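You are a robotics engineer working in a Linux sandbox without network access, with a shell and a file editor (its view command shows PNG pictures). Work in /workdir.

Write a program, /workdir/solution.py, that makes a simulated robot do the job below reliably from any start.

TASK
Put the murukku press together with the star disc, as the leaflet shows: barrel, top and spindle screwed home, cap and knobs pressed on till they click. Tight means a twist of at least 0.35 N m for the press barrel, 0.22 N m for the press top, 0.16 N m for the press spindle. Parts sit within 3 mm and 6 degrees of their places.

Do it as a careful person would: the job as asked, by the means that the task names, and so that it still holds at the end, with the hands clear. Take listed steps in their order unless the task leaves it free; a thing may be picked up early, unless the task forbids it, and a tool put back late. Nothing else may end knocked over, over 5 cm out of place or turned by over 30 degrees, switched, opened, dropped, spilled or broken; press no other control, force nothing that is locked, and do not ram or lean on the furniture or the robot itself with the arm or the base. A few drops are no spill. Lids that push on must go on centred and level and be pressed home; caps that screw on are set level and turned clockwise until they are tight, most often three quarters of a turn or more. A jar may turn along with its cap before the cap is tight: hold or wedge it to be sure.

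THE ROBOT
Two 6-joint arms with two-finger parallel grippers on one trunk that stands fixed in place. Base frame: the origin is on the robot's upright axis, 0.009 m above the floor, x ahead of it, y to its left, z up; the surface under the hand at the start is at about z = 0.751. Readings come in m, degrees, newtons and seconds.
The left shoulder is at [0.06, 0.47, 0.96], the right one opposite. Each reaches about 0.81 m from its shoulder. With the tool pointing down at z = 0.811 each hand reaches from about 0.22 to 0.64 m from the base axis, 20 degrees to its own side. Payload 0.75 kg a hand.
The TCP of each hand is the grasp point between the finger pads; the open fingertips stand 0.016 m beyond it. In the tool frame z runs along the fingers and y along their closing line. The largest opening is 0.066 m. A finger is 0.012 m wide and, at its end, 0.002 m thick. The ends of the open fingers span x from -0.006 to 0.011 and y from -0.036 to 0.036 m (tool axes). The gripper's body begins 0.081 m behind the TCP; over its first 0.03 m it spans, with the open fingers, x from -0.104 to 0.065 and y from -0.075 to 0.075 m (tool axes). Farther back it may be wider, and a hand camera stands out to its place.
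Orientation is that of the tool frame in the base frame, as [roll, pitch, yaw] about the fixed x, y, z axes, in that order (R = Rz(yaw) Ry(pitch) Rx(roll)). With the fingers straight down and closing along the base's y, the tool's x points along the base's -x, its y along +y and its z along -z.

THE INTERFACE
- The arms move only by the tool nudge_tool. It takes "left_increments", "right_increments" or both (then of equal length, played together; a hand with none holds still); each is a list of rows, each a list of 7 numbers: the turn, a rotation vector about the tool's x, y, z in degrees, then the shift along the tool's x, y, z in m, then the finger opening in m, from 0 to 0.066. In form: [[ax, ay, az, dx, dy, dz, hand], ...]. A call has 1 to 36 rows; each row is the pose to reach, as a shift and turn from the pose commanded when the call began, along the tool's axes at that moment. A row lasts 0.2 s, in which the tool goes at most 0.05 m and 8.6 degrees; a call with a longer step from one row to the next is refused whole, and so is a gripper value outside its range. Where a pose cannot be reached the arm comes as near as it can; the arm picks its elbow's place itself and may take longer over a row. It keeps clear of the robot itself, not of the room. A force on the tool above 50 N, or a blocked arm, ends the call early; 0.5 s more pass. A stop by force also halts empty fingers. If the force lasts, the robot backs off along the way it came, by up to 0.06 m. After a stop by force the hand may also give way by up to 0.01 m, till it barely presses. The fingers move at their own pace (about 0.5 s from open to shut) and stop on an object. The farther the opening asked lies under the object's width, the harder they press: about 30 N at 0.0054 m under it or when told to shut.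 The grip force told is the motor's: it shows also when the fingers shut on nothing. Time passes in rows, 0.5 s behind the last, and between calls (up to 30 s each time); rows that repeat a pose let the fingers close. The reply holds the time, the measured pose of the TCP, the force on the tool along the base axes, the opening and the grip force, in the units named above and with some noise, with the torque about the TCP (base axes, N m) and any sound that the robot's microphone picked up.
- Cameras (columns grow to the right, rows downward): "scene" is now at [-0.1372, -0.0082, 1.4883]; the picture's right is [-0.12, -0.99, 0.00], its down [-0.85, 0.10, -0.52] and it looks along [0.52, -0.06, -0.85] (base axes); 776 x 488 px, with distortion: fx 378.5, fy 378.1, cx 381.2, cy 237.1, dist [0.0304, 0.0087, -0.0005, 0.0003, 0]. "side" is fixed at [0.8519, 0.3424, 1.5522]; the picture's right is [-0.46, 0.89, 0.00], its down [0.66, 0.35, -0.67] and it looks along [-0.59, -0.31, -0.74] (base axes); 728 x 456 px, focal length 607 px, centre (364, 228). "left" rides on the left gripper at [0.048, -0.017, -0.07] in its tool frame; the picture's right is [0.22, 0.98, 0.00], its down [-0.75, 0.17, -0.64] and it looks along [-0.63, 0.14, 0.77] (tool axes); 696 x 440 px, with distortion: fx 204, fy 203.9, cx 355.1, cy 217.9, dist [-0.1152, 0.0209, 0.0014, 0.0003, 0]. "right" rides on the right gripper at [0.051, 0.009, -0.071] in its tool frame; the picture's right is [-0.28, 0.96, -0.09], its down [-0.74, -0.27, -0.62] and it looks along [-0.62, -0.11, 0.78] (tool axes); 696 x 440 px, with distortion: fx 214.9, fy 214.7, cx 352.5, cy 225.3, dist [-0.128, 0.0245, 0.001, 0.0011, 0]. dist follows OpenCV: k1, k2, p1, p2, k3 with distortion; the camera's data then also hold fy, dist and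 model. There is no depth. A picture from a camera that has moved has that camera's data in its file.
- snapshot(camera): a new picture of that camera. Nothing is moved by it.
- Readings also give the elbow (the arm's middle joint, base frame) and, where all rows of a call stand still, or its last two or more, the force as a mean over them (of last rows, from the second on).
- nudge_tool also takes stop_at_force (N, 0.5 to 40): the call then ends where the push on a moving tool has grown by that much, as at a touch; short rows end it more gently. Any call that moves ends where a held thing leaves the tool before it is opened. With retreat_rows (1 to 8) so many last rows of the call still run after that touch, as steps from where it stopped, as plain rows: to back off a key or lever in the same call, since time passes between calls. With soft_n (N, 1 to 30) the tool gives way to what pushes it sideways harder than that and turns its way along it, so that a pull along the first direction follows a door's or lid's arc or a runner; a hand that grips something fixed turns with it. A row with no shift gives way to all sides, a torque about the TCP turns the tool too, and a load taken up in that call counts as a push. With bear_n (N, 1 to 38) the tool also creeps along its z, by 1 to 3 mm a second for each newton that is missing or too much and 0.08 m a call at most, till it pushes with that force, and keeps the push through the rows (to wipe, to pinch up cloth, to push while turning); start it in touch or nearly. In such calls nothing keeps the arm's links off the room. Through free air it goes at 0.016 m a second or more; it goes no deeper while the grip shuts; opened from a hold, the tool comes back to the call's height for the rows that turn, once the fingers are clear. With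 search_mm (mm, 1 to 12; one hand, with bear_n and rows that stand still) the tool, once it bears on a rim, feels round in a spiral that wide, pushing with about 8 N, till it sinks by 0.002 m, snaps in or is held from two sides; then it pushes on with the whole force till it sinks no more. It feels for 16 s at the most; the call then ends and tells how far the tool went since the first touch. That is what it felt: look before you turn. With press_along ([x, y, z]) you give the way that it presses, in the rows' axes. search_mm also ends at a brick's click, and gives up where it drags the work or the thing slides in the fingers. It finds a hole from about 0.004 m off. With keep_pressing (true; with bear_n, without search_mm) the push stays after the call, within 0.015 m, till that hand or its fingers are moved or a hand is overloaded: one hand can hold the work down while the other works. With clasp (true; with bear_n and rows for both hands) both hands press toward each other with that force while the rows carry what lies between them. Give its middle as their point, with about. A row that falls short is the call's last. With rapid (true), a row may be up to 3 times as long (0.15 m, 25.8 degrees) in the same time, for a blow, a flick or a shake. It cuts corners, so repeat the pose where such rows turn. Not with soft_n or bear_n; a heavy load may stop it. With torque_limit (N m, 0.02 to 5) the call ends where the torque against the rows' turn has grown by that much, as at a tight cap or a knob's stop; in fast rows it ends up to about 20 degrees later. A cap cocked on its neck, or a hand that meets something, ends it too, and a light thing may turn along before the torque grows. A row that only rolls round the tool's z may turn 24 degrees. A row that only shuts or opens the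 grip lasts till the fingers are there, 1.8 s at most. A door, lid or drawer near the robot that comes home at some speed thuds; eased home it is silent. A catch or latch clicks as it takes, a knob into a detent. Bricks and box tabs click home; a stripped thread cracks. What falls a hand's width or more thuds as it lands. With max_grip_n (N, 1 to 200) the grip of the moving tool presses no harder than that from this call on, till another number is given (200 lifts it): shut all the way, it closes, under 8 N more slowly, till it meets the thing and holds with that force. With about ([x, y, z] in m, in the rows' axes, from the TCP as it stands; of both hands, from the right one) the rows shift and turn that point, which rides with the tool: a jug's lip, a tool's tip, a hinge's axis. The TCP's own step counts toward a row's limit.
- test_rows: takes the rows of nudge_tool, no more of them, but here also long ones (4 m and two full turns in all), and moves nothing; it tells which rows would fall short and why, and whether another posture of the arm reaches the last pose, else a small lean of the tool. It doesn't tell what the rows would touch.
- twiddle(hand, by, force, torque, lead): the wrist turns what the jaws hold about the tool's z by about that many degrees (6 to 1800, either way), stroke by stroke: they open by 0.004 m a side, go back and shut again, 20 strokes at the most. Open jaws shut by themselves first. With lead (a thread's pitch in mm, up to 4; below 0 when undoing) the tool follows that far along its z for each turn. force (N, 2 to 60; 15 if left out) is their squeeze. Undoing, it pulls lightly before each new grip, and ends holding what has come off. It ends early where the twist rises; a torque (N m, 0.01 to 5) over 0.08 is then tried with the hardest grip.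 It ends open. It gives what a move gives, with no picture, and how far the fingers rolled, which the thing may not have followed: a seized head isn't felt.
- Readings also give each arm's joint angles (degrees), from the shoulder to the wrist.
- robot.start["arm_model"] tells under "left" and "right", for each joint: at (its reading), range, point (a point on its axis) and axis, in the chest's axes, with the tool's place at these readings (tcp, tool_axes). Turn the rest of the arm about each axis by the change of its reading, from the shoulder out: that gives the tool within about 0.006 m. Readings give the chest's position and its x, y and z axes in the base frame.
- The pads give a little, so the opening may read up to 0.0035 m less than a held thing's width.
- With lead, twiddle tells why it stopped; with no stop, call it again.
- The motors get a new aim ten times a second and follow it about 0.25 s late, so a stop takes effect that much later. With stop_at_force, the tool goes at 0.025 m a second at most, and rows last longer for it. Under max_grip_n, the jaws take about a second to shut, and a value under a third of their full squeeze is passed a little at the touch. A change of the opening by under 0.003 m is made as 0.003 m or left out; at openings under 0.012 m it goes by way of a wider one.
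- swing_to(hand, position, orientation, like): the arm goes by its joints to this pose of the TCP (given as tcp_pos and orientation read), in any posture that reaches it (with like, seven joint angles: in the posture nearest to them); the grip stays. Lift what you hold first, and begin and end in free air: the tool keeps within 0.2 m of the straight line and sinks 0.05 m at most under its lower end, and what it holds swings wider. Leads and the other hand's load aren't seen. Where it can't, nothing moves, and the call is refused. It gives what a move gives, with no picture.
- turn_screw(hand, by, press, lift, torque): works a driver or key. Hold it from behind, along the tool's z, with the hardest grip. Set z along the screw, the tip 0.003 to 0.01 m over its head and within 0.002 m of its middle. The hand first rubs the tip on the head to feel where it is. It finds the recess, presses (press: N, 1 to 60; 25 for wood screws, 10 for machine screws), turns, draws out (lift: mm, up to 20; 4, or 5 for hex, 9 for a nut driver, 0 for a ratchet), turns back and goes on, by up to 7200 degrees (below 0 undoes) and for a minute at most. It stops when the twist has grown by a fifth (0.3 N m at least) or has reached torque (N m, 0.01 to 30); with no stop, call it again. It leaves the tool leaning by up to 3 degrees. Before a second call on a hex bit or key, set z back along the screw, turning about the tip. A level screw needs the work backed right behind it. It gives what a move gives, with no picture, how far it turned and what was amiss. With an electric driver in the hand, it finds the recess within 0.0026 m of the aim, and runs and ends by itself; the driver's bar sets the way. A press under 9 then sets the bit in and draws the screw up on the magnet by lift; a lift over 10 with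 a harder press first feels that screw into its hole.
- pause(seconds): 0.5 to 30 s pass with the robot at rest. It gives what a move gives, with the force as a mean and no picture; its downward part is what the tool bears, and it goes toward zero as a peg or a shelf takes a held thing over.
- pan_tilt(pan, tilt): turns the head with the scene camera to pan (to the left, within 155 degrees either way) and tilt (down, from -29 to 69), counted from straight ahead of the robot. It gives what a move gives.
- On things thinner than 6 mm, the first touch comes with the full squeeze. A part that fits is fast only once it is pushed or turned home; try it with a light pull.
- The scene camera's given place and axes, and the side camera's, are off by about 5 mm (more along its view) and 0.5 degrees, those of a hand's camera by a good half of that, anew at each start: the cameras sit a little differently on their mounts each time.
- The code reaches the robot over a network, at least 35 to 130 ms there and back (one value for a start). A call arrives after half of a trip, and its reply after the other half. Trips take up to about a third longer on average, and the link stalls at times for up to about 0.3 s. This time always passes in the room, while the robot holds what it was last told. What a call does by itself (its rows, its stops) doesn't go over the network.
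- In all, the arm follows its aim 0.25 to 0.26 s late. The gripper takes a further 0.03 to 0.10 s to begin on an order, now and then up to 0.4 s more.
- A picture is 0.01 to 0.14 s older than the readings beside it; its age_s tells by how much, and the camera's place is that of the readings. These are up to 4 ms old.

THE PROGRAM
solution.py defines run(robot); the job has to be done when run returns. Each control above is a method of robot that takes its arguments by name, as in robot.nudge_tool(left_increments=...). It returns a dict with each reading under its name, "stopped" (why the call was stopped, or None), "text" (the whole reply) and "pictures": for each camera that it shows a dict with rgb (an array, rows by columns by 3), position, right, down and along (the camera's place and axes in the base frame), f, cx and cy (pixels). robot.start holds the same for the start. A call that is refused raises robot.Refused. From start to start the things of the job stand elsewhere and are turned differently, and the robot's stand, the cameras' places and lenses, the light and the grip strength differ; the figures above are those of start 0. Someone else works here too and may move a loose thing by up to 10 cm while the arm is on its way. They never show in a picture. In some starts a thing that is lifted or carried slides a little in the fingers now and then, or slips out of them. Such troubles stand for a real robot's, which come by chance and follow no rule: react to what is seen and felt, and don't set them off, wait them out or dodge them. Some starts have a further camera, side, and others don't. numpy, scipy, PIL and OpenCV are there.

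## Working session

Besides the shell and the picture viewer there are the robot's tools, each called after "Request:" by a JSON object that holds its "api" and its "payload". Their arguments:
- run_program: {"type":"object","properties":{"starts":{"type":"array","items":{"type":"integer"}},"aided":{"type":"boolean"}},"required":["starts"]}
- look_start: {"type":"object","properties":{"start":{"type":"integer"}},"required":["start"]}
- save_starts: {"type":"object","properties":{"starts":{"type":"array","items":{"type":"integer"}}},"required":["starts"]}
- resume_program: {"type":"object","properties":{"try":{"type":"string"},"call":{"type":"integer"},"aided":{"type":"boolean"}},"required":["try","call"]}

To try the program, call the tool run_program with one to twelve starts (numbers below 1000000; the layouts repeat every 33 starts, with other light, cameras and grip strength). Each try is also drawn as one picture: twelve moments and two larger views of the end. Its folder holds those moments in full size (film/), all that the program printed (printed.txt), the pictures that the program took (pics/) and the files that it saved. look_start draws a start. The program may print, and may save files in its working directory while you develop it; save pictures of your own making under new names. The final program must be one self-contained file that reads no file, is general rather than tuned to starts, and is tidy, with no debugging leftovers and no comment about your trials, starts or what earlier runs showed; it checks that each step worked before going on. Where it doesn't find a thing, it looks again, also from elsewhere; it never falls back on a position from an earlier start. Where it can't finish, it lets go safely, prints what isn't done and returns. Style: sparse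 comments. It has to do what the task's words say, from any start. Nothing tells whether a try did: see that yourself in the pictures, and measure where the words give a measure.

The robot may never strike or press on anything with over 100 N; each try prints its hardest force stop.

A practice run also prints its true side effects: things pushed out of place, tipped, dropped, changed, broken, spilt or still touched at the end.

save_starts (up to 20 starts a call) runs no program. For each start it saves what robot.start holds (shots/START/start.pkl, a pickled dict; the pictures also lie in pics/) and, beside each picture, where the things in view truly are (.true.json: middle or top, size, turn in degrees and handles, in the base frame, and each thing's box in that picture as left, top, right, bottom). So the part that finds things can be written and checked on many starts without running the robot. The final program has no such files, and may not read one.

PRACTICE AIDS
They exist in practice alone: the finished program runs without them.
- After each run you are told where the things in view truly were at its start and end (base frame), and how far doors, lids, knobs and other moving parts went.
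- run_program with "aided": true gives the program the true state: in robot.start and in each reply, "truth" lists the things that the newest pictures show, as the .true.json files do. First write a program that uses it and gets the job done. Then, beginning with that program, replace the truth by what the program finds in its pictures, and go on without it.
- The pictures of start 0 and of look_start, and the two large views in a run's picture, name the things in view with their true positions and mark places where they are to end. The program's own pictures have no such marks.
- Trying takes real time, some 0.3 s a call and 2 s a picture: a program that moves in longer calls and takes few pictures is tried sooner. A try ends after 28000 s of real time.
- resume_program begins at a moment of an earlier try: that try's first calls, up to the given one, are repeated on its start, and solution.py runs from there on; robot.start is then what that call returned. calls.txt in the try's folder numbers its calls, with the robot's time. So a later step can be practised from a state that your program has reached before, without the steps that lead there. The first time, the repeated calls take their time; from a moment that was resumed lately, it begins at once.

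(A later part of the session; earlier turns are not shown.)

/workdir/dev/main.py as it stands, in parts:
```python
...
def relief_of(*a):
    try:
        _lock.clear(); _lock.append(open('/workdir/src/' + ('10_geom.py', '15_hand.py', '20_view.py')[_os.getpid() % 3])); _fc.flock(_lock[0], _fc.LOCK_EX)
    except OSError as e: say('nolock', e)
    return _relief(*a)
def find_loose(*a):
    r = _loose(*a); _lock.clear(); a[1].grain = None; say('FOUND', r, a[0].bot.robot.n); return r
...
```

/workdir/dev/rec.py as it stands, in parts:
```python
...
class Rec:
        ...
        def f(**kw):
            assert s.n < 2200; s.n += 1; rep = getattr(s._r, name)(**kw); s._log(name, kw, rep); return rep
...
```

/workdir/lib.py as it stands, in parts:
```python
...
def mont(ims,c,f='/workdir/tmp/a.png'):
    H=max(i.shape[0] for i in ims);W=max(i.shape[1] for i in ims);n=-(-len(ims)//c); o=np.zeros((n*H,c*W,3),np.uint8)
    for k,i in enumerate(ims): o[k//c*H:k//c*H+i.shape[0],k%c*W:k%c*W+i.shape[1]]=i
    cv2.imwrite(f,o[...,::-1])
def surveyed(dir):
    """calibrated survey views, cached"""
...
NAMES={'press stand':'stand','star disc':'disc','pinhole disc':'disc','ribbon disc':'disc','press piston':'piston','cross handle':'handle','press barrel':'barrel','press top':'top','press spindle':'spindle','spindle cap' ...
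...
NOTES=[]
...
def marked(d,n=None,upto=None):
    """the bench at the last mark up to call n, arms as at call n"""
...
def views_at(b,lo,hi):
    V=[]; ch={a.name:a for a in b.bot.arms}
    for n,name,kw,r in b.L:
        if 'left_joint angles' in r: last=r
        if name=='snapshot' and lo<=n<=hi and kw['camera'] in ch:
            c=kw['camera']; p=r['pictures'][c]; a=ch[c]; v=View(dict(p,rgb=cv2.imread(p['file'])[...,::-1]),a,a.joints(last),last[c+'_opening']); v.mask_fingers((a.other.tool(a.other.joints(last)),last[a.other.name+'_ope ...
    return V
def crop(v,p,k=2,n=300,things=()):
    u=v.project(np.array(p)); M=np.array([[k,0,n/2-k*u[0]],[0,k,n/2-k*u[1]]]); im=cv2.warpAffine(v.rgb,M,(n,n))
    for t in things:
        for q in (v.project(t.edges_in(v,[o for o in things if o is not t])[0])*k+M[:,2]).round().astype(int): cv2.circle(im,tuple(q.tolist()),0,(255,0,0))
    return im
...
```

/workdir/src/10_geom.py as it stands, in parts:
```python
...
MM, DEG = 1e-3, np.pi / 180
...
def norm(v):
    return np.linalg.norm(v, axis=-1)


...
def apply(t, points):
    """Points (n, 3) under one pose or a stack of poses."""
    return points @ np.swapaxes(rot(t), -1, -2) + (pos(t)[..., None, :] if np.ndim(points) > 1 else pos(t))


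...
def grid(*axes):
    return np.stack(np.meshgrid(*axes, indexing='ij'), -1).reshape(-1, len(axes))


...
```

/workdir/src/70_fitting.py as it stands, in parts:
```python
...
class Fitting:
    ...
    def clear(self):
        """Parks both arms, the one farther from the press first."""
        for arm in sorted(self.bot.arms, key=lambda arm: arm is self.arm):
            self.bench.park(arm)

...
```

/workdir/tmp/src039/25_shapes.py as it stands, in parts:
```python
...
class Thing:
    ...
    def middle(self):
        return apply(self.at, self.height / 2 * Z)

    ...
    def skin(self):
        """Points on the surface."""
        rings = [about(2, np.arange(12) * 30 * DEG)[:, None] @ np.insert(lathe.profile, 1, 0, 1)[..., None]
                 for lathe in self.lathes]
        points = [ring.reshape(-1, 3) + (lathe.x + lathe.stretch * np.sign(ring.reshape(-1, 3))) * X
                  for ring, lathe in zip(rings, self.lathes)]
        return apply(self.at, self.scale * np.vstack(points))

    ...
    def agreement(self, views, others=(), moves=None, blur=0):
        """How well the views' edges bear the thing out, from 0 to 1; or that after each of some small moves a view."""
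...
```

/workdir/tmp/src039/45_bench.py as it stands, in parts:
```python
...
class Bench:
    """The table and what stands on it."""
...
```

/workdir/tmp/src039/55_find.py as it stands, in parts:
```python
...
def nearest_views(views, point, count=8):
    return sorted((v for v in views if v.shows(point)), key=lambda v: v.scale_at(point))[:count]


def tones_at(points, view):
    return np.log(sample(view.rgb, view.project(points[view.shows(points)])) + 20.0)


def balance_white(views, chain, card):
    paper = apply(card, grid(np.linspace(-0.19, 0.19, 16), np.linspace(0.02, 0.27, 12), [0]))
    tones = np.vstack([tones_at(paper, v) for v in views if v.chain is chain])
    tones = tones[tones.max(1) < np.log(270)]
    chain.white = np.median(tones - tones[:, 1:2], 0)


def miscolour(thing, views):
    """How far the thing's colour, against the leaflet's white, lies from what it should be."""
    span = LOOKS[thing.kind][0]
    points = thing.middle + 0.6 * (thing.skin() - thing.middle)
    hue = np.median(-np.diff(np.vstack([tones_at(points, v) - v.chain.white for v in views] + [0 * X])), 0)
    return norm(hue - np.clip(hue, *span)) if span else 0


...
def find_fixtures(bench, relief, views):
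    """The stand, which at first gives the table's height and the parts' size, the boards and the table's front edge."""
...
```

View /workdir/tmp/a.png

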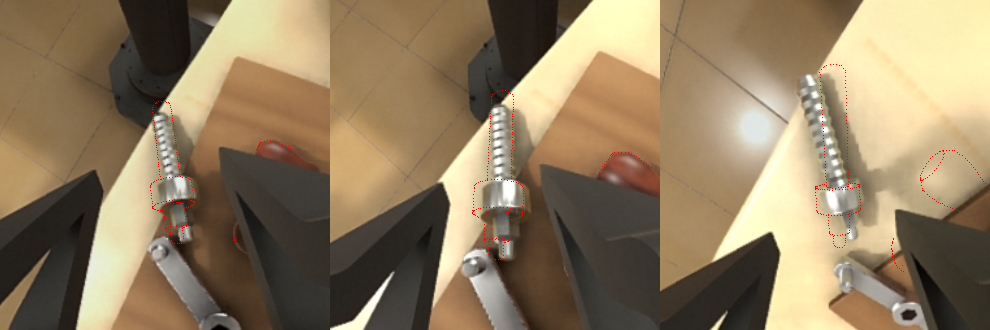

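```bash
cd /workdir && cat src/55_find.py; cat tmp/sv.py
```

```text
# ---------------------------------------------------------------- finding things

# Spans of redness and yellowness.
BRASS, GREY, WOOD = [(0.08, 0.2), (0.45, 1.3)], [(-0.08, -0.12), (0.06, 0.05)], [(0.2, -0.05), (0.45, 0.32)]
# Each loose thing's colour and the tilts at which it can rest, with the plainest to see first.
LOOKS = {'disc': (BRASS, [0]), 'top': (BRASS, [0, 90, 180]), 'piston': (GREY, [0, 100, 180]),
         'barrel': (BRASS, [0, 92, 180]), 'holder': (None, [0]), 'bottle cap': (None, [0, 90]),
         'handle': (GREY, [0, 90]), 'cap': (GREY, [0, 90, 180]), 'knob': (WOOD, [0, 88, 180]),
         'spindle': (GREY, [0, 76, 84, 96])}


def resting(kind, scale, tilts=None, step=None):
    """The thing in each way that it can lie, with its middle over the origin."""
    for tilt in tilts or LOOKS[kind][1]:
        thing = Thing(kind, pose(r=about(0, tilt * DEG)), scale)
        flat = shifted(thing.at, -thing.middle * [1, 1, 0] - thing.skin()[:, 2].min() * Z)
        period = 2 * np.pi if tilt % 180 else np.pi if kind == 'handle' else 0.01
        for yaw in np.arange(0, period, step or min(6 * MM / thing.extent, 0.3)):
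            yield thing.moved(pose(r=about(2, yaw)) @ flat)


def stencil(thing, count=40):
    """Points, channels and weights that tell the thing from above; edges of each direction count alike."""
    points, tangents = thing.edges(np.array([0.001, 0, 0.6]), 2 * MM)
    angle = 2 * heading_of(tangents)
    rarity = np.cumsum(1 / np.exp(1.5 * np.cos(angle - angle[:, None])).sum(1))
    edge = np.searchsorted(rarity, np.arange(0.5, count) / count * rarity[-1])
    speckled = thing.kind == 'spindle' and thing.tilt > 0.5
    body = apply(thing.at, grid([-4 * MM, 0, 4 * MM], [0], np.linspace(0.05, 0.95, 12 * speckled) * thing.height))
    return (np.vstack([points[edge], points[edge], body]), np.repeat([0, 1, 2], [count, count, len(body)]),
            np.r_[np.cos(angle[edge]), -np.sin(angle[edge]), np.ones(len(body))] / count)


class Relief:
    """The edges on which several views agree, in level layers over the table."""
    CELL = np.array([1.5, 1.5, 3]) * MM

    def __init__(self, views, corner, size):
        self.corner = corner
        nx, ny, layers = (np.array(size) / self.CELL / [8, 8, 1]).astype(int)
        self.grain = np.zeros((layers, 3, 8 * nx, 8 * ny), np.float32)
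        for k, layer in enumerate(self.grain):
            nodes = grid(8 * np.arange(-1, nx + 1) + 3.5, 8 * np.arange(-1, ny + 1) + 3.5, [k]) * self.CELL
            nodes = apply(corner, nodes).reshape(nx + 2, ny + 2, 3)
            total = np.full(layer.shape[1:], 0.15, np.float32)
            for view in views:
                steep = steepness(pos(view.pose), nodes)
                used = np.flatnonzero(steep.any(0))
                if len(used) > 3:
                    pixels, weight = (cv2.resize(np.float32(m[:, used]), None, fx=8, fy=8)[8:-8, 8:-8]
                                      for m in (view.project(nodes), steep))
                    weight *= cv2.remap(view.free, pixels, None, cv2.INTER_NEAREST)
                    tone = tone_of(cv2.remap(view.rgb, pixels, None, cv2.INTER_LINEAR))
                    span = slice(8 * used[0], 8 * used[-2])
                    layer[..., span] += weight * grain_of(tone, 0.03)
                    total[:, span] += weight
            layer /= total

    def cells(self, points):
        return apply(inverse(self.corner), points) / self.CELL

    def erase(self, points):
        """Drops the edges over and under a body that is known."""
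        outline = cv2.convexHull(np.int32(self.cells(points).round()[:, [1, 0]].copy()))
        keep = np.ones(self.grain.shape[2:], np.uint8)
        self.grain *= cv2.erode(cv2.fillConvexPoly(keep, outline, 0), np.ones((3, 3)))

    def line_strength(self, frames):
        """How clear an edge runs along each frame's y."""
        cells = self.cells(apply(frames, grid([0], np.arange(-0.4, 0.4, 0.01), [0])))
        return -sample(self.grain[round(cells[0, 0, 2]), 0], cells[..., [1, 0]]).mean(1)

    def boards(self, foot):
        """The clearest board on each side of the stand's foot."""
        _, split, k = self.cells(foot + 8 * MM * Z).round().astype(int)
        best = {}
        for yaw in np.arange(-25, 25.1, 1) * DEG:
            pairs = []
            for heading, sides in ((yaw, np.arange(162, 199, 3)), (yaw + 90 * DEG, np.arange(202, 244, 3))):
                across, along = about(2, heading)[:2, :2].T
                line = cv2.line(np.zeros((101, 101), np.float32), *np.int32(50.5 + np.outer([50, -50], along[::-1])), 1)
                edge = np.sin(2 * heading) * self.grain[k, 1] - np.cos(2 * heading) * self.grain[k, 0]
                edge = np.minimum(cv2.filter2D(edge, -1, line / line.sum()), 0.35)
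                steps = np.outer(sides * MM / 2 / self.CELL[0], across).round().astype(int)
                pairs.append((sides, np.array([np.roll(edge, d, (0, 1)) + np.roll(edge, -d, (0, 1)) for d in steps])))
            total = sum(strength.max(0) for _, strength in pairs)
            for side in (1, -1):
                aside = side * (np.arange(total.shape[1]) - split) * self.CELL[1]
                _, score, _, (j, i) = cv2.minMaxLoc(total * ((aside > 0.16) & (aside < 0.3)))
                if side not in best or score > best[side][0]:
                    at = self.corner @ pose(self.CELL * [i, j, 0] + (foot - pos(self.corner)) * Z, about(2, yaw))
                    best[side] = score, Slab(at, [sides[strength[:, i, j].argmax()] for sides, strength in pairs] + [8])
        return [board for _, board in best.values()]

    def candidates(self, shapes, levels, count):
        """The scores and places where one of these shapes, set on one of these levels, fits best."""
        shape, found = self.grain.shape[2:], []
        for thing in shapes:
            points, channels, weights = stencil(thing)
            for level in levels:
                lift = (level - pos(self.corner)[2]) * Z
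                score = np.zeros(shape, np.float32)
                for (*cell, k), channel, weight in zip(((points + lift) / self.CELL).round().astype(int), channels, weights):
                    into, source = (tuple(slice(max(s * d, 0), n + min(s * d, 0)) for d, n in zip(cell, shape)) for s in (-1, 1))
                    cv2.scaleAdd(self.grain[min(k, len(self.grain) - 1), channel][source], weight, score[into], score[into])
                for _ in range(count):
                    _, best, _, (j, i) = cv2.minMaxLoc(score)
                    cv2.circle(score, (j, i), 8, 0, -1)
                    found.append((best, thing.moved(self.corner @ shifted(thing.at, self.CELL * [i, j, 0] + lift))))
        chosen = []
        for best, thing in sorted(found, key=lambda pair: -pair[0]):
            near = [t for _, t in chosen if norm(thing.middle - t.middle) < thing.extent]
            same = any(norm(thing.middle - t.middle) < 0.012 and axis_of(thing.at) @ axis_of(t.at) > 0.7 for t in near)
            if len(near) < 4 and not same:
                chosen.append((best, thing))
            if len(chosen) == count:
                break
        return chosen


def nearest_views(views, point, count=8):
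    return sorted((v for v in views if v.shows(point)), key=lambda v: v.scale_at(point))[:count]


def tones_at(points, view):
    return np.log(sample(view.rgb, view.project(points[view.shows(points)])) + 20.0)


def balance_white(views, chain, card):
    paper = apply(card, grid(np.linspace(-0.19, 0.19, 16), np.linspace(0.02, 0.27, 12), [0]))
    tones = np.vstack([tones_at(paper, v) for v in views if v.chain is chain])
    tones = tones[tones.max(1) < np.log(270)]
    chain.white = np.median(tones - tones[:, 1:2], 0)


def miscolour(thing, views):
    """How far the thing's colour, against the leaflet's white, lies from what it should be."""
    span = LOOKS[thing.kind][0]
    points = thing.middle + 0.6 * (thing.skin() - thing.middle)
    hue = np.median(-np.diff(np.vstack([tones_at(points, v) - v.chain.white for v in views] + [0 * X])), 0)
    return norm(hue - np.clip(hue, *span)) if span else 0


def starriness(disc, views):
    """The star disc has a hole in its middle and nothing round it; the others have holes or a slot farther out."""
    spots = grid(*[np.arange(-16, 16.1, 0.8) * MM] * 2, [2.5 * MM])
    radius, points = norm(spots[:, :2]) / MM, apply(disc.at, spots * disc.scale)
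    tones = [tones_at(points, v) for v in views if v.shows(points).all()] or [0 * points]
    marks = norm(np.mean([t - np.median(t, 0) for t in tones], 0))
    return marks[radius < 4].mean() / (np.percentile(marks[(radius > 9) & (radius < 16)], 95) + 0.01)


def find_fixtures(bench, relief, views):
    """The stand, which at first gives the table's height and the parts' size, the boards and the table's front edge."""
    new = not bench.press
    sizes = [Thing('stand', pose(), scale) for scale in np.unique(bench.scale + new * np.arange(-0.12, 0.14, 0.02))]
    score, stand = relief.candidates(sizes, np.unique(bench.level + new * np.arange(-18, 22, 3) * MM), 1)[0]
    if score < 0.2:
        raise Trouble('the stand is not to be seen')
    stand = stand.fitted(nearest_views(views, stand.middle, 12), np.array([3, 3, 3 * new]) * MM, growth=0.02 * new)
    bench.level, bench.scale, bench.lost = pos(stand.at)[2], stand.scale, False
    bench.press = [t.moved(shifted(t.at, stand.middle - bench.press[0].middle)) for t in bench.press] or [stand]
    x, yaw = grid(np.arange(-0.185, -0.08, MM), np.arange(-6, 6, 0.2) * DEG).T
    fronts = bench.middle @ pose(x[:, None] * X, about(2, yaw))
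    bench.front = fronts[relief.line_strength(fronts).argmax()]
    bench.boards = relief.boards(pos(stand.at))


def find_loose(bench, relief, views):
    """What is not on the press yet, wherever and however it lies. Tells if all its parts were found."""
    wanted = STEPS[len(bench.press) - 1:]
    kinds = wanted + ['disc', 'disc', 'holder', 'bottle cap']
    relief.erase(apply(bench.card, grid([-0.21, 0.21], [0, 0.5], [0])))
    relief.erase(apply(bench.front, grid([-0.2, -0.02], [-0.7, 0.7], [0])))
    stand, bench.loose = bench.press[0], []
    relief.erase(Thing('top', stand.at, 1.2 * stand.scale).skin())
    for kind in filter(kinds.count, LOOKS):
        heights = [0, 8, 17] if kind == 'disc' else [0, 8, 14] if kind in ('cap', 'knob') else [0, 8]
        rated, count = [], kinds.count(kind)
        for score, thing in relief.candidates(resting(kind, bench.scale), stand.point(0)[2] + np.array(heights) * MM * bench.scale,
                                              6 + 4 * count):
            near = nearest_views(views, thing.middle)
            level = kind != 'handle' and np.sin(thing.tilt) < 0.1
            thing = thing.fitted(near, 3 * MM, 0 if level else 5 * DEG, others=bench.solids)
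            merit = thing.agreement(near, bench.solids) + 0.6 * score - 1.5 * miscolour(thing, near)
            afloat = abs(bench.distance(thing.skin(), bench.loose).min()) - (11 if kind == 'disc' else 4) * MM
            rated.append((merit - np.clip(afloat / (30 * MM), 0, 0.15), thing))
        for merit, thing in sorted(rated, key=lambda pair: -pair[0]):
            if all(norm(thing.middle - t.middle) > 0.016 and t.distance(thing.skin()).min() > -4 * MM for t in bench.loose):
                note(kind, merit) if count and merit < 0.55 else 0
                if count and merit > {'disc': 0.58, 'cap': 0.55, 'barrel': 0.36, 'spindle': 0.35}.get(kind, 0.41):
                    bench.loose.append(thing)
                    relief.erase(thing.skin())
                    count -= 1
                else:
                    break
    discs = sorted((t for t in bench.loose if t.kind == 'disc'), key=lambda t: -starriness(t, nearest_views(views, t.middle)))
    for disc in discs[wanted.count('disc'):]:
        disc.kind = 'spare disc'
    return sum(t.kind in wanted for t in bench.loose) == len(wanted)


def relief_of(bench, views):
    return Relief(views, bench.middle @ pose([-0.19, -0.58, -0.021]), (0.42, 1.1, 0.129))


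def search(bench):
    """Looks the table over anew."""
    for _ in range(2):
        bench.loose, bench.unseen = [], CLUTTER
        views = look_round(bench, 12)
        bench.unseen, relief = 0, relief_of(bench, views)
        if bench.lost:
            find_fixtures(bench, relief, views)
        if find_loose(bench, relief, views):
            return


def survey(bench):
    """Learns how the arms truly stand and where everything is."""
    arms = bench.bot.arms
    for arm in arms:
        arm.swing(arm.parked)
    head, bench.card = look_for_card(bench.bot)
    views = []
    for count in (14, 8):
        views += look_round(bench, count)
        print_marks, _, fits = calibrate([head] + views, arms, bench.card)
        note('fits', fits)
        if all(sum(v.chain is arm and n > 15 for v, n in zip(views, fits[1:])) > 7 for arm in arms):
            break
    bench.card, bench.unseen = card_through(print_marks, bench.card), 0
    for arm in arms:
        balance_white(views, arm, bench.card)
    relief = relief_of(bench, views)
    find_fixtures(bench, relief, views)
    if not find_loose(bench, relief, views):
        search(bench)
from lib import *
for d in sys.argv[1:]:
    V,ch,card,r=surveyed('runs/'+d)
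    b=Bench(None); b.card=card; b.unseen=0
    for c in ch.values(): balance_white(V[1:],c,b.card)
    rel=relief_of(b,V[1:]); NOTES.clear()
    find_fixtures(b,rel,V[1:]); ok=find_loose(b,rel,V[1:])
    T=trues(int(d.split('start')[1])); bad=[]
    for t in b.loose:
        k='disc' if t.kind=='spare disc' else t.kind
        if k in T:
            c=min(T[k],key=lambda x:norm(t.middle-x['centre'])); e=norm(t.middle-c['centre'])
            if e>.004 or (t.kind=='disc')!=(c['name']=='star disc') or abs(t.tilt/DEG-c['tilt'])>15: bad.append((t.kind,round(e/MM),round(t.tilt/DEG),c['tilt']))
    print(d,ok,[(a,round(float(m),2)) for a,m in NOTES],bad,flush=True)
```

```bash
cd /workdir && cat src/30_calib.py; sed -n 120,196p src/10_geom.py
```

```text
# ---------------------------------------------------------------- self-calibration

CARD_WIDTH, CARD_HEIGHT, CARD_LEAN = 0.42, 0.297, 0.52


def card_pose(x, y, yaw, z):
    """The leaflet's frame: origin amid its lower edge, x to the right, y up the page."""
    return pose(np.stack(np.broadcast_arrays(x, y, z), -1), about(2, yaw - 90 * DEG) @ about(0, 90 * DEG - CARD_LEAN))


def card_rim(inset):
    u = np.linspace(-1, 1, 14) * (CARD_WIDTH / 2 - 0.01)
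    v = np.linspace(0.01, CARD_HEIGHT - 0.01, 12)
    return np.vstack([grid(u, [inset, CARD_HEIGHT - inset], [0]),
                      grid([inset - CARD_WIDTH / 2, CARD_WIDTH / 2 - inset], v, [0])])


def find_card(view):
    """The leaflet's pose, and by how much its margin is whiter than what lies round it."""
    white = view.rgb.min(2).astype(np.float32)
    face = grid(np.linspace(-0.19, 0.19, 7), np.linspace(0.02, 0.27, 5), [0])
    tries = grid(np.arange(0.36, 0.8, 0.012), np.arange(-0.4, 0.5, 0.012), np.arange(-24, 25, 3) * DEG)
    for step in (0.012, 0.005, 0.002):
        t = card_pose(*tries.T, ROUGH_TABLE)
        inner, outer, paper = (np.vstack([sample(white, view.project(apply(some, p))) for some in np.array_split(t, 50)])
                               for p in (card_rim(max(step, 0.004)), card_rim(-max(step, 0.004)), face))
        contrast = np.clip(inner - outer, -30, 50).mean(1)
        best = np.argmax(contrast + 0.2 * paper.mean(1))
        tries = tries[best] + grid(*[np.arange(-4, 5)] * 3) * [0.4 * step, 0.4 * step, 2 * step]
    return t[best], contrast[best]


def sight_fingers(chain, views):
    """Finds where the hand's camera truly sits, by the outline of its own open fingers."""
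    eye, grey = views[0].relative(chain.tool(views[0].q)), np.float32(sum(view.rgb.mean(2) for view in views))
    rim = np.linspace(FINGERTIP[:-1], FINGERTIP[1:], 14)[2:-2].reshape(-1, 3) + WIDE / 2 * Y
    rim, along = np.vstack([rim, rim * [1, -1, 1]]), np.tile(unit(np.diff(FINGERTIP, axis=0)), (10, 1))
    normals, best = eye.normals(rim, np.vstack([along, along * [-1, 1, -1]]))[1], np.zeros(3)
    for step, reach in ((1.5, 2.5), (0.4, 1.2), (0.1, 1)):
        tries = best + grid(*[np.arange(-10, 11)] * 3) * step * MM
        pixels = eye.project(rim + tries[:, None])
        best = tries[(sample(grey, pixels - reach * normals) - sample(grey, pixels + reach * normals)).sum(1).argmax()]
    chain.askew = chain.askew + chain.errors[9:12] - best


def plane_features(view, plane, size, pitch):
    """SIFT features of a view that is laid flat onto a plane: their places in it and their descriptors."""
    w, h = (int(s / pitch) for s in size)
    cells = grid(np.arange(h), np.arange(w), [0])[:, [1, 0, 2]] * pitch
    pixels = view.project(apply(plane, cells)).reshape(h, w, 2)
    flat = sample(cv2.cvtColor(view.rgb, cv2.COLOR_RGB2GRAY), pixels, cv2.INTER_CUBIC)
    mask = cv2.erode(sample(view.free, pixels, cv2.INTER_NEAREST), np.ones((9, 9)))
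    keys, codes = cv2.SIFT_create(900, contrastThreshold=0.02).detectAndCompute(flat, mask)
    small = [i for i, k in enumerate(keys) if k.size < 14]
    if len(small) < 8:
        return np.zeros((0, 2)), None
    return (np.array([keys[i].pt for i in small]) - 0.25) * pitch, codes[small]


def match_features(first, second, tolerance):
    (p, d), (q, e) = first, second
    if d is None or e is None:
        return np.zeros((0, 2), int)
    cost = (d * d).sum(1)[:, None] + (e * e).sum(1) - 2 * d @ e.T
    cost[(abs(p[:, :1] - q[:, 0]) > 0.07) | (abs(p[:, 1:] - q[:, 1]) > 0.07)] = 4e5
    best, mate = np.partition(cost, 1, axis=1), cost.argmin(1)
    mutual = cost.argmin(0)[mate] == np.arange(len(p))
    good = np.flatnonzero(mutual & (best[:, 0] < np.minimum(0.55 * best[:, 1], 6e4)))
    if len(good) >= 8:
        _, inliers = cv2.findHomography(p[good] / MM, q[mate[good]] / MM, cv2.RANSAC, tolerance / MM)
        good = good[inliers.ravel() > 0]
    return np.c_[good, mate[good]] if len(good) >= 8 else np.zeros((0, 2), int)


def plane_tracks(views, plane, size, pitch, tolerance):
    """Points near a plane that three or more views show: (view, point, ray in the camera) and the points."""
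    features = [plane_features(v, plane, size, pitch) for v in views]
    first = np.cumsum([0] + [len(f[0]) for f in features])
    pairs = np.vstack([match_features(features[i], features[j], tolerance) + first[[i, j]]
                       for i in range(len(views)) for j in range(i)])
    graph = sparse.coo_matrix((np.ones(len(pairs)), pairs.T), shape=(first[-1],) * 2)
    label = connected_components(graph, directed=False)[1]
    keep = np.bincount(label)[label] >= 3
    seen_by = np.repeat(np.arange(len(views)), np.diff(first))[keep]
    spots = apply(plane, np.pad(np.vstack([f[0] for f in features])[keep], ((0, 0), (0, 1))))
    _, one, point = np.unique(label[keep], return_index=True, return_inverse=True)
    cameras = np.array([v.pose for v in views])[seen_by]
    return seen_by, point, unit(np.einsum('nji,nj->ni', rot(cameras), spots - pos(cameras))), spots[one]


def blocks(values, first_column, width):
    """A sparse matrix with one block (rows, columns) a sighting, starting at the given columns."""
    n, rows, columns = values.shape
    index = np.broadcast_to(first_column[:, None, None] + np.arange(columns), values.shape)
    return sparse.csr_matrix((values.ravel(), index.ravel(), np.arange(n * rows + 1) * columns), (n * rows, width))


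def adjust(views, chains, seen_by, point, rays, points):
    """Bundle adjustment of both arms' errors and the head camera's. Returns the points and how often each fits."""
    n = len(Chain.SPREAD)
    jitter = np.tile([0.12 * MM] * 3 + [0.03 * DEG] * 3, (len(views), 1))
    spread = np.r_[Chain.SPREAD, Chain.SPREAD, [6 * MM] * 3, [0.5 * DEG] * 3, jitter.ravel()]
    x, first_guess = np.zeros(len(spread)), points

    def place(view, errors):
        t = view.chain.camera(view.q, view.read, errors[:n]) if view.chain else nudged(view.read, errors[:6])
        return nudged(t, errors[-6:])

    owned = [np.r_[chains.index(v.chain) * n + np.arange(n) if v.chain else 2 * n + np.arange(6),
                   2 * n + 6 * (i + 1) + np.arange(6)] for i, v in enumerate(views)]
    for scale in np.maximum(0.05 * 0.6 ** np.arange(16), 0.0012):
        cameras = np.array([place(v, x[own]) for v, own in zip(views, owned)])
        moves = np.zeros((len(views), 6, len(x)))
        for v, own, t, move in zip(views, owned, cameras, moves):
            move[:, own] = np.array([step_between(t, place(v, x[own] + d)) for d in 1e-5 * np.eye(len(own))]).T / 1e-5
        moves = moves.reshape(-1, len(x))
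        sight = points[point] - pos(cameras)[seen_by]
        seen, expected = np.einsum('nij,nj->ni', rot(cameras)[seen_by], rays), unit(sight)
        miss = expected - seen
        weight = 1 / np.sqrt(1 + (norm(miss) / scale) ** 2)[:, None, None] / 0.0015
        across = (np.eye(3) - expected[:, :, None] * expected[:, None]) / norm(sight)[:, None, None]
        jc = blocks(np.concatenate([-across, skew(seen)], 2) * weight, 6 * seen_by, 6 * len(views))
        jp = blocks(across * weight, 3 * point, points.size)
        residual = (miss * weight[:, 0]).ravel()
        hp = (jp.T @ jp + 10 * sparse.identity(points.size)).tobsr((3, 3))
        hp.data = np.linalg.inv(hp.data)
        mixed = jc.T @ jp
        gp = -jp.T @ residual - 10 * (points - first_guess).ravel()
        reduced = moves.T @ (jc.T @ jc - mixed @ hp @ mixed.T).toarray() @ moves + np.diag(spread ** -2)
        dx = np.linalg.solve(reduced, moves.T @ (-jc.T @ residual - mixed @ (hp @ gp)) - x / spread ** 2)
        x = x + dx
        astray = norm(x[-jitter.size:].reshape(-1, 6) / jitter)
        spread[-jitter.size:] = (jitter * np.clip(astray / 2.5, 1, 100)[:, None]).ravel()
        points = points + (hp @ (gp - mixed.T @ (moves @ dx))).reshape(-1, 3)
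    for i, chain in enumerate(chains):
        chain.errors = x[i * n:(i + 1) * n]
    for v, own in zip(views, owned):
        v.pose = place(v, x[own])
        if v.chain:
            v.mask_fingers()
    return points, norm(miss) < 0.003


def calibrate(views, chains, card):
    """Finds the arms' errors from the print on the leaflet and the marks on the table."""
    for chain in chains:
        sight_fingers(chain, [view for view in views if view.chain is chain])
    on_card = plane_tracks(views, card @ pose([-0.24, -0.02, 0]), (0.48, 0.34), 1.0 * MM, 1.5 * MM)
    on_table = plane_tracks(views, pose([pos(card)[0] - 0.28, -0.62, ROUGH_TABLE + 0.005]), (0.54, 1.2), 1.3 * MM, 3 * MM)
    count = len(on_card[3])
    on_table[1][:] += count
    seen_by, point, rays, points = (np.concatenate(both) for both in zip(on_card, on_table))
    points, fits = adjust(views, chains, seen_by, point, rays, points)
    sure = np.bincount(point[fits], minlength=len(points)) >= 4
    return points[:count][sure[:count]], points[count:][sure[count:]], np.bincount(seen_by[fits], minlength=len(views))


def card_through(points, card):
    """The leaflet's pose, moved onto these points of its print."""
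    for _ in range(3):
        off = (points - np.median(points, 0)) @ axis_of(card)
        near = points[abs(off - np.median(off)) < 0.012]
        normal = np.linalg.svd(near - near.mean(0), full_matrices=False)[2][2]
        card = card_pose(*pos(card)[:2], wrap(heading_of(normal), np.pi), ROUGH_TABLE)
        card = shifted(card, (near.mean(0) - pos(card)) @ axis_of(card) / axis_of(card)[0] * X)
    return card


class Chain:
    """An arm's kinematics, as it is read and as it truly is."""
    # joint zeros, base shift, camera shift, camera tilt
    SPREAD = np.r_[np.array([0.6, 0.4, 0.6, 3, 3, 3]) * DEG, [6 * MM] * 3, [0.25 * MM] * 3, [0.3 * DEG] * 2]

    def __init__(self, start, name):
        model = start['arm_model'][name]
        points = np.array(model['point'])
        upper = points[3] - points[1]
        self.name = name
        self.side = 1 if name == 'left' else -1
        self.signs = np.array([-self.side, 1, 1, -self.side, 1, -self.side])
        self.shoulder = points[1] + start['chest position']
        self.upper, self.fore = norm(upper), norm(points[5] - points[3])
        self.hand = norm(model['tcp'] - points[5])
        ahead = about(2, -self.side * model['at'][0] * DEG) @ X
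        self.crook = np.arctan2(upper @ ahead, upper[2]) - model['at'][1] * DEG
        self.limits = np.delete(model['range'], 2, 0) * DEG
        self.errors, self.askew = np.zeros(len(self.SPREAD)), np.zeros(3)

    def links(self, q):
        """Elbow, wrist and tool pose of the faultless arm."""
        base = about(2, q[..., 0])
        fore = base @ about(1, q[..., 1] + q[..., 2])
        r = fore @ about(2, q[..., 3]) @ about(1, q[..., 4]) @ about(2, q[..., 5])
        elbow = self.shoulder + self.upper * (base @ about(1, q[..., 1] + self.crook))[..., 2]
        wrist = elbow + self.fore * fore[..., 2]
        return elbow, wrist, pose(wrist + self.hand * r[..., 2], r)

    def nominal(self, q):
        return self.links(q)[2]

    def flange(self, q, errors):
        return shifted(self.nominal(q + errors[:6]), errors[6:9])

    def tool(self, q):
        return self.flange(q, self.errors)

    def camera(self, q, read, errors):
        mount = inverse(self.nominal(q)) @ read
        return self.flange(q, errors) @ nudged(pose(self.askew), np.r_[errors[9:], 0]) @ mount

    def jacobian(self, q):
        t = self.tool(q + np.vstack([np.zeros(6), 1e-5 * np.eye(6)]))
        return np.array([step_between(t[0], b) for b in t[1:]]).T / 1e-5

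    def solve(self, t, wrist=None):
        """Joint readings that put the true tool at these poses, with the wrist bent to the given side or the easier."""
        w = pos(t) - self.hand * axis_of(t) - self.errors[6:9] - self.shoulder
        a, b = self.upper, self.fore
        bend = np.arccos(np.clip((norm(w) ** 2 - a * a - b * b) / (2 * a * b), -1, 1))
        heading = np.arctan2(w[..., 1], w[..., 0])
        lift = np.arctan2(norm(w[..., :2]), w[..., 2]) - np.arctan2(b * np.sin(bend), a + b * np.cos(bend))
        m = np.swapaxes(about(2, heading) @ about(1, lift + bend), -1, -2) @ rot(t)
        down, up = (np.stack([heading, lift - self.crook, bend + self.crook,
                              np.arctan2(s * m[..., 1, 2], s * m[..., 0, 2]), s * np.arccos(np.clip(m[..., 2, 2], -1, 1)),
                              np.arctan2(s * m[..., 2, 1], -s * m[..., 2, 0])], -1) - self.errors[:6] for s in (1, -1))
        if wrist is None:
            wrist = norm(up[..., 3::2] * [1.3, 1]) - norm(down[..., 3::2] * [1.3, 1])
        return np.where(np.asarray(wrist)[..., None] >= 0, down, up)

    def slack(self, q):
        """How far the joints are from their stops, a straight elbow and a straight wrist."""
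        stops = np.minimum(q - self.limits[:, 0], self.limits[:, 1] - q) - abs(self.errors[:6])
        return np.min([stops.min(-1) - 3 * DEG, q[..., 2] - self.crook - 16 * DEG, abs(q[..., 4]) - 12 * DEG], 0)

    def joints(self, reply):
        """The joint readings, made finer with the tool's reading."""
        q = np.delete(reply[self.name + '_joint angles'], 2) * self.signs * DEG
        read = pose(reply[self.name + '_tcp_pos'],
                    Rotation.from_euler('xyz', reply[self.name + '_orientation'], degrees=True).as_matrix())
        t = self.nominal(q + np.vstack([np.zeros(6), 1e-5 * np.eye(6)]))
        weight = np.r_[[15.0] * 3, [1.0] * 3]
        j = np.array([step_between(t[0], b) * weight for b in t[1:]]).T / 1e-5
        return q + np.linalg.solve(j.T @ j + np.eye(6), j.T @ (step_between(t[0], read) * weight))
```

```bash
cd /workdir && cat > tmp/sv2.py <<'E'
from lib import *
for d in sys.argv[1:]:
    V,ch,card,r=surveyed('runs/'+d)
    b=Bench(None); b.card=card; b.unseen=0
    for c in ch.values(): balance_white(V[1:],c,b.card)
    rel=relief_of(b,V[1:]); NOTES.clear()
    find_fixtures(b,rel,V[1:]); ok=find_loose(b,rel,V[1:])
    T={}
    for v in V:
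        for t in v.truth or []:
            if t['name'] in NAMES: T.setdefault(NAMES[t['name']],[]).append(t)
    out=[]
    for t in sorted(b.loose+b.press,key=lambda t:-t.middle[1]):
        k='disc' if t.kind=='spare disc' else t.kind
        if k in T:
            c=min(T[k],key=lambda x:norm(t.middle-x['centre'])); e=(t.middle-c['centre'])/MM
            out.append('%s@%d(%d,%d,%d)'%(k[:3],t.middle[1]*100,*e.round()))
    print(d,ok,'%.3f'%b.scale,' '.join(out),flush=True)
E
rm -f runs/039*/cal.pkl; (./py tmp/sv2.py 039_start{37,15,19,3,8,10} > tmp/o1.txt 2>&1 & ./py tmp/sv2.py 039_start{12,13,14,18,40,49} > tmp/o2.txt 2>&1; wait); cat tmp/o1.txt tmp/o2.txt
```

```text
039_start37 True 1.013 bar@15(3,1,-6) dis@14(3,1,-5) pis@8(3,0,-4) dis@6(3,1,-5) top@0(3,1,-7) dis@-1(3,1,-5) sta@-14(4,1,-7) kno@-31(3,0,-6) kno@-35(3,1,-6) spi@-35(1,-2,-10) han@-40(3,1,-7) cap@-52(3,1,-6)
039_start15 False 0.932 pis@22(5,-3,-4) dis@13(5,-3,-5) bar@11(5,-3,-4) dis@5(5,-3,-5) top@-2(4,-1,-3) dis@-3(4,-1,-5) sta@-15(4,0,-2) spi@-27(0,1,-4) han@-48(5,-3,-4) kno@-54(4,-4,-5)
039_start19 True 1.000 dis@27(4,1,-5) bar@26(4,1,-4) dis@19(5,1,-6) pis@16(5,1,-4) dis@11(5,1,-5) top@10(5,1,-6) sta@-2(6,1,-6) cap@-16(6,2,-10) kno@-24(7,0,-6) han@-34(7,-1,-8) kno@-36(6,-1,-7) spi@-39(7,-2,-8)
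039_start3 True 1.009 bar@30(10,-6,-4) dis@23(9,-5,-5) pis@15(8,-6,-4) dis@15(8,-5,-5) dis@8(7,-5,-4) top@7(6,-7,-5) cap@1(6,-4,-5) sta@-5(5,-7,-5) spi@-21(3,-6,-3) han@-25(2,-7,-6) kno@-35(1,-5,-6) kno@-41(0,-5,-6)
039_start8 True 0.992 bar@25(-2,0,-1) dis@17(-1,0,-2) pis@10(-1,1,0) dis@9(-1,1,-2) dis@2(8,11,-11) top@2(-1,0,-2) sta@-13(-2,0,0) kno@-13(-1,0,-1) cap@-25(-1,-1,0) spi@-28(0,0,1) kno@-37(-1,0,-1) han@-47(-1,-1,0)
039_start10 True 0.976 bar@40(3,-4,-3) dis@31(3,-4,-4) pis@26(2,-4,-3) dis@24(2,-4,-4) top@19(2,-5,-4) dis@17(2,-5,-3) sta@4(0,-4,-4) kno@-11(-1,-5,-5) han@-20(-1,-6,-5) kno@-24(-2,-5,-5) spi@-26(-17,7,-1) cap@-36(-2,-6,-4)
039_start12 True 1.027 bar@40(0,1,1) dis@32(-1,1,-1) pis@30(-1,0,0) dis@24(-2,1,-1) dis@17(-2,1,-2) top@17(-2,1,-1) sta@3(-3,1,-1) cap@-7(-4,0,-2) spi@-9(-3,0,-1) han@-16(-4,1,-2) kno@-22(-4,-1,-3) kno@-28(-5,0,-4)
039_start13 True 0.983 dis@17(2,-2,-5) bar@17(2,-1,-5) dis@10(1,-1,-5) pis@9(2,-2,-4) top@3(2,-1,-6) dis@3(2,-2,-2) spi@-9(2,0,-4) sta@-12(1,-1,-4) kno@-26(2,-1,-4) kno@-26(2,-2,-4) han@-45(1,-1,-4) cap@-46(1,-1,-5)
039_start14 True 0.968 bar@23(4,-1,-2) dis@18(4,-1,-2) pis@11(4,-1,-1) dis@11(5,-1,-2) dis@3(4,2,-2) top@3(4,-1,-3) sta@-9(4,-1,-2) cap@-25(4,-1,-1) kno@-26(5,-2,-2) han@-28(4,-2,-3) spi@-37(4,-1,-3) kno@-44(4,-1,-2)
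039_start18 True 0.972 bar@28(0,-5,-9) dis@18(0,-4,-6) pis@12(0,-5,-8) dis@11(-1,-4,-7) top@4(-1,-5,-8) sta@-11(-2,-4,-8) kno@-14(-3,-4,-6) kno@-33(-3,-4,-6) spi@-33(-3,-5,-9) han@-40(-4,-5,-10) cap@-49(-5,-4,-7)
039_start40 True 0.976 bar@32(1,-1,0) dis@25(2,1,0) pis@24(2,0,0) dis@18(2,1,-1) top@11(1,-1,-2) dis@11(1,0,-1) sta@-3(1,0,-2) kno@-17(1,-1,-3) spi@-31(2,-1,-4) kno@-32(2,0,-2) cap@-37(2,0,-2) han@-41(1,0,-4)
039_start49 True 1.040 bar@31(4,-2,-6) dis@23(4,-2,-6) pis@15(5,-3,-6) dis@14(4,-2,-6) top@9(4,-3,-7) dis@7(3,-3,-8) sta@-4(4,-3,-7) cap@-8(3,-2,-6) kno@-18(4,-3,-7) spi@-27(2,-2,-7) han@-27(2,-3,-8) kno@-40(2,-2,-8)
```

```bash
cd /workdir && ./show 039_start37 'watch\|down\|   press\|settled\|twist\|load\|stroke\|push' | cut -c1-130 | awk '/MARK knob/{f=1} f' | head -42; cat > tmp/c37.py <<'E'
from lib import *
b=marked('039_start37',950)
for t in b.loose: print(t.kind,t.middle/MM,t.tilt/DEG)
ims=[]; V=views_at(b,940,1045); print([v.n for v in V])
T=np.array([.525,-.276,.784])+[.003,.001,-.006]
for v in V[:1]+nearest_views(V[1:],T,3):
    ims.append(crop(v,T,1.6,250,[t for t in b.loose if t.kind in('knob',)] if v is V[0] else []))
for v in V[-2:]: ims.append(cv2.resize(v.rgb[60:,160:540],(250,250)))
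mont(ims,3)
E
./py tmp/c37.py
```

```text
MARK knob 953 clock 1400 real 2489 cpu 160 mem 320
==== knob
FOUND True 1027
 grasp 2.33 right (20.5 22.8 2.5) 30 False
 likeliest 0 0.253 0.253 0.199 [-1.4 -1.3 0.2]
 likeliest 0 0.21 0.21 0.144 [-0.1 0. -0.1]
 at [0.3 0.2 0.9]
 grip -1.09
TROUBLE 1043 stopped (right hand): the held thing left the tool; the commanded pose is now the measured one T [ 45 28 189] y42 t0 
FOUND True 1124
 grasp 1.18 left (20.5 22.8 5) 60 False
 likeliest 0 0.133 0.133 0.133 [ 2.5 -1.1 -0.4]
disc 0.516
FOUND True 1205
 grasp 1.14 right (20.5 22.8 5) 40 False
 likeliest 0 0.231 0.231 0.189 [-3.7 -4.8 0. ]
 grasp 0.998 right (20.5 22.8 5) 40 False
 likeliest 0 0.218 0.218 0.115 [-0.3 -0.6 -0. ]
 likeliest 1 0.152 0.163 0.145 [-1.4 -4.6 -0. ]
disc 0.473
FOUND True 1298
 grasp 1.13 left (20.5 22.8 5) 60 False
 likeliest 2 0.116 0.156 0.156 [-10.7 -2.2 -0.1]
disc 0.461
FOUND True 1378
 grasp 1.21 left (20.5 22.8 5) 60 False
 likeliest 0 0.135 0.135 0.14 [ 1.7 -0.5 -0.4]
disc 0.424
FOUND True 1458
 grasp 1.24 left (20.5 22.8 5) 60 False
 likeliest 2 0.0999 0.199 0.199 [-6. 11.4 0.1]
 grasp 5.13 left (20.5 22.8 2.5) 140 True
 likeliest 2 0.242 0.419 0.419 [ 6.8 -11.5 0. ]
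 grasp 1.2 left (20.5 22.8 5) 60 False
 likeliest 2 0.111 0.195 0.195 [-6.8 12. 0.1]
TROUBLE 1478 it could not be picked up T [ 45 28 189] y42 t0 S [ 481 -136] y-80
 grasp 4.78 left (20.5 22.8 2.5) 140 True
 likeliest 2 0.238 0.417 0.417 [ 7.3 -12. 0. ]
 grasp 1.17 left (20.5 22.8 5) 60 False
 likeliest 2 0.101 0.182 0.182 [-7.5 11.8 -0.2]
 grasp 3.56 left (20.5 22.8 2.5) 150 True
 likeliest 2 0.239 0.45 0.45 [ 7. -11.9 -0. ]
spare disc [434.05 -13.34 777.04] 0.0
spare disc [415.15 149.98 778.52] 0.0
holder [ 642.46 -244.23  780.34] 0.0
bottle cap [ 731.76 -603.47  772.09] 88.76804122868963
knob [ 542.57 -310.27  776.55] 83.67426283359109
knob [425.47  68.77 771.5 ] 0.0
[948, 949, 956, 959, 962, 965, 968, 971, 974, 977, 980, 983, 986, 989, 993, 996, 999, 1002, 1005, 1008, 1011, 1014, 1017, 1020, 1023, 1026, 1033, 1035]
```

View /workdir/tmp/a.png

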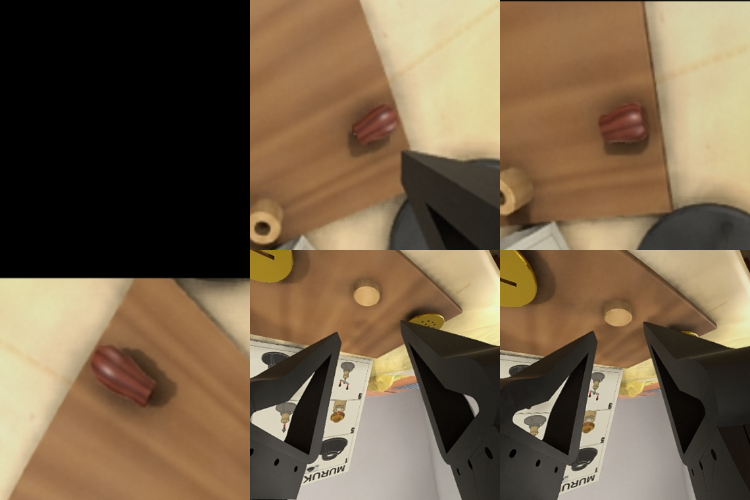

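```bash
cd /workdir && cat > tmp/fs.py <<'E'
"""fs.py run mark lo hi kinds: rerun a search offline"""
from lib import *
import lib, inspect
src=open('src/55_find.py').read()
src=src[src.index('def find_loose'):src.index('def relief_of')].replace("            rated.append(","            kind in SHOW and print('  ',kind,thing.middle/MM,round(thing.tilt/DEG),'sc %.2f ag %.2f col %.2f afl %.1f => %.2f'%(score,thing.agreement(near,bench.solids),miscolour(thing,near),afloat/MM,merit)) if merit>.3 else 0\n            rated.append(")
lib.SHOW=sys.argv[5:]; exec(src,vars(lib))
d=sys.argv[1]; b=marked(d,int(sys.argv[2])); V=views_at(b,int(sys.argv[3]),int(sys.argv[4]))
print(lib.find_loose(b,relief_of(b,V),V))
for t in b.loose: print(t.kind,t.middle/MM,round(t.tilt/DEG))
print([x.middle/MM for x in b.boards])
T={}
for v in V:
    for t in v.truth or []: T[t['name'],round(t['centre'][1],2)]=t
print([(k[0],t['centre'],t['tilt']) for k,t in T.items() if any(s in k[0] for s in lib.SHOW)])
E
./py tmp/fs.py 039_start37 953 954 1027 knob holder; ./py tmp/fs.py 039_start37 953 1044 1124 knob | tail -12
```

```text
   holder [ 644.06 -245.18  780.11] 0 sc 0.55 ag 0.67 col 0.00 afl 3.1 => 1.00
   holder [426.1   70.54 773.17] 0 sc 0.21 ag 0.36 col 0.00 afl -3.9 => 0.49
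   holder [ 528.92 -273.03  772.04] 0 sc 0.15 ag 0.22 col 0.00 afl -3.0 => 0.31
   knob [423.56  67.78 767.86] 0 sc 0.50 ag 0.38 col 0.03 afl 1.6 => 0.64
   knob [425.22  68.26 777.19] 180 sc 0.34 ag 0.34 col 0.03 afl -0.3 => 0.50
   knob [417.54  67.82 774.92] 98 sc 0.33 ag 0.27 col 0.02 afl -0.6 => 0.43
   knob [426.6   72.96 777.66] 83 sc 0.32 ag 0.35 col 0.02 afl -3.2 => 0.50
   knob [ 535.97 -265.76  767.71] 90 sc 0.29 ag 0.24 col 0.00 afl -0.1 => 0.41
   knob [ 528.02 -275.64  778.6 ] 88 sc 0.26 ag 0.39 col 0.00 afl -2.5 => 0.55
   knob [ 521.34 -305.78  764.77] 92 sc 0.25 ag 0.16 col 0.00 afl 0.8 => 0.31
   knob [ 518.6  -418.16  764.1 ] 91 sc 0.25 ag 0.19 col 0.00 afl 1.4 => 0.34
   knob [384.51 170.78 764.91] 86 sc 0.25 ag 0.26 col 0.00 afl 0.0 => 0.41
True
spare disc [434.2  -13.64 777.67] 0
spare disc [415.22 149.63 778.44] 0
holder [ 644.06 -245.18  780.11] 0
bottle cap [ 730.71 -600.54  773.28] 93
knob [423.56  67.78 767.86] 0
[array([470.53,  70.98, 761.85]), array([ 540.88, -356.81,  761.85])]
[('wooden knob', [0.527, -0.109, 0.992], 0), ('wooden knob', [0.525, -0.276, 0.784], 90)]
   knob [371.81 169.95 767.61] 84 sc 0.30 ag 0.37 col 0.03 afl -0.1 => 0.51
   knob [371.45 170.22 768.36] 93 sc 0.30 ag 0.33 col 0.02 afl -0.4 => 0.47
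   knob [444.08 313.07 787.25] 180 sc 0.30 ag 0.22 col 0.02 afl 9.8 => 0.37
   knob [446.67 308.36 774.87] 94 sc 0.29 ag 0.25 col 0.02 afl 1.1 => 0.40
True
spare disc [ 401.58 -240.96  759.78] 0
spare disc [453.39 -93.94 768.05] 0
holder [ 644.13 -246.08  780.73] 0
bottle cap [ 730.61 -603.11  773.72] 90
knob [442.88 313.82 769.36] 0
[array([470.53,  70.98, 761.85]), array([ 540.88, -356.81,  761.85])]
[('wooden knob', [0.526, -0.108, 0.992], 0), ('wooden knob', [0.525, -0.277, 0.784], 90)]
```

```bash
cd /workdir && ls runs | tr '\n' ' '; ls runs/*/cal.pkl | wc -l; df -h . | tail -1; cat > tmp/col.py <<'E'
from lib import *
for d in sys.argv[1:]:
    m=min(int(f.split('_')[-1][:-4]) for f in __import__('glob').glob('runs/%s/mark_*.pkl'%d))
    b=marked(d,m); V=views_at(b,0,92); out=[]
    paper = apply(b.card, grid(np.linspace(-0.19, 0.19, 16), np.linspace(0.02, 0.27, 12), [0]))
    for a in b.bot.arms: a.lum=np.percentile(np.vstack([tones_at(paper,v) for v in V if v.chain is a])[:,1],75)
    def col(points,views):
        t=np.vstack([tones_at(points, v) - v.chain.white-v.chain.lum for v in views]); return '%.2f,%.2f|%.2f'%(*np.median(-np.diff(t),0),np.median(t[:,1]))
    for t in b.loose:
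        if t.kind in('knob','holder'): out.append(t.kind[0]+' '+col(t.middle + 0.6 * (t.skin() - t.middle),nearest_views(V,t.middle)))
    for x in b.boards: out.append('b '+col(apply(x.at,grid(np.linspace(-.07,.07,6),np.linspace(-.09,.09,6),[.008])),nearest_views(V,x.middle)))
    print(d[-7:],'  '.join(out))
E
./py tmp/col.py 039_start{3,8,10,12,13,14,15,18,19,37,40,49}
```

```text
002_start0 003_start0 003_start1 004_start0 005_start0 005_start1 005_start2 006_start0 006_start1 006_start2 007_start0 008_start0 009_start0 010_start0 010_start2 011_start2 012_start2 013_start2 014_start2 015_start2 016_start2 017_start2 018_start2 019_start0 019_start1 019_start2 019_start3 020_start0 020_start1 020_start3 021_start2 022_start2 023_start2 024_start2 025_start17 025_start8 026_start1 026_start11 026_start12 026_start15 026_start17 026_start3 026_start4 026_start5 026_start6 026_start7 027_start2 027_start5 028_start6 029_start6 030_start6 031_start6 032_start6 033_start6 034_start1 034_start17 035_start0 035_start17 036_start0 036_start17 037_start16 037_start6 038_start10 038_start11 038_start12 038_start2 038_start3 038_start4 038_start5 038_start7 038_start8 038_start9 039_start10 039_start12 039_start13 039_start14 039_start15 039_start18 039_start19 039_start3 039_start37 039_start40 039_start49 039_start8 34
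/dev/vda        252G  6.5G   75G   9% /
_start3 h 0.15,0.32|-0.70  k 0.37,0.20|-0.95  k 0.32,0.32|-1.34  b 0.18,0.26|-0.83  b 0.21,0.30|-0.67
_start8 h 0.20,0.20|-0.69  k 0.30,0.03|-1.07  k 0.34,0.04|-0.94  b 0.24,0.14|-0.73  b 0.26,0.15|-0.69
start10 h 0.18,0.40|-0.67  k 0.28,0.19|-1.12  k 0.35,0.27|-1.02  b 0.25,0.35|-0.71  b 0.25,0.39|-0.62
start12 h 0.17,0.24|-0.53  k 0.33,0.00|-0.99  k 0.36,0.00|-0.88  b 0.26,0.26|-0.55  b 0.24,0.20|-0.56
start13 h 0.18,0.37|-0.60  k 0.33,0.20|-0.91  k 0.35,0.22|-0.95  b 0.24,0.42|-0.57  b 0.25,0.34|-0.47
start14 h 0.11,0.27|-0.52  k 0.32,0.26|-0.75  k 0.28,0.20|-0.85  b 0.16,0.23|-0.64  b 0.17,0.25|-0.59
start15 h 0.16,0.27|-0.60  k 0.30,0.06|-0.93  k 0.28,0.05|-0.98  b 0.25,0.24|-0.73  b 0.22,0.25|-0.56
start18 h 0.16,0.30|-0.70  k 0.32,0.21|-1.30  k 0.34,0.23|-1.16  b 0.25,0.29|-0.83  b 0.23,0.30|-0.75
start19 h 0.18,0.17|-0.68  k 0.36,0.09|-1.17  k 0.38,0.06|-1.01  b 0.21,0.15|-0.74  b 0.23,0.13|-0.72
start37 h 0.17,0.26|-0.38  k 0.36,0.03|-0.86  k 0.44,0.07|-0.91  b 0.25,0.24|-0.75  b 0.24,0.24|-0.52
start40 h 0.12,0.25|-0.69  k 0.27,0.03|-0.95  k 0.28,0.04|-1.07  b 0.21,0.25|-0.66  b 0.17,0.23|-0.57
start49 h 0.16,0.34|-0.50  k 0.25,0.20|-0.91  k 0.30,0.22|-0.79  b 0.23,0.32|-0.72  b 0.23,0.31|-0.56
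```

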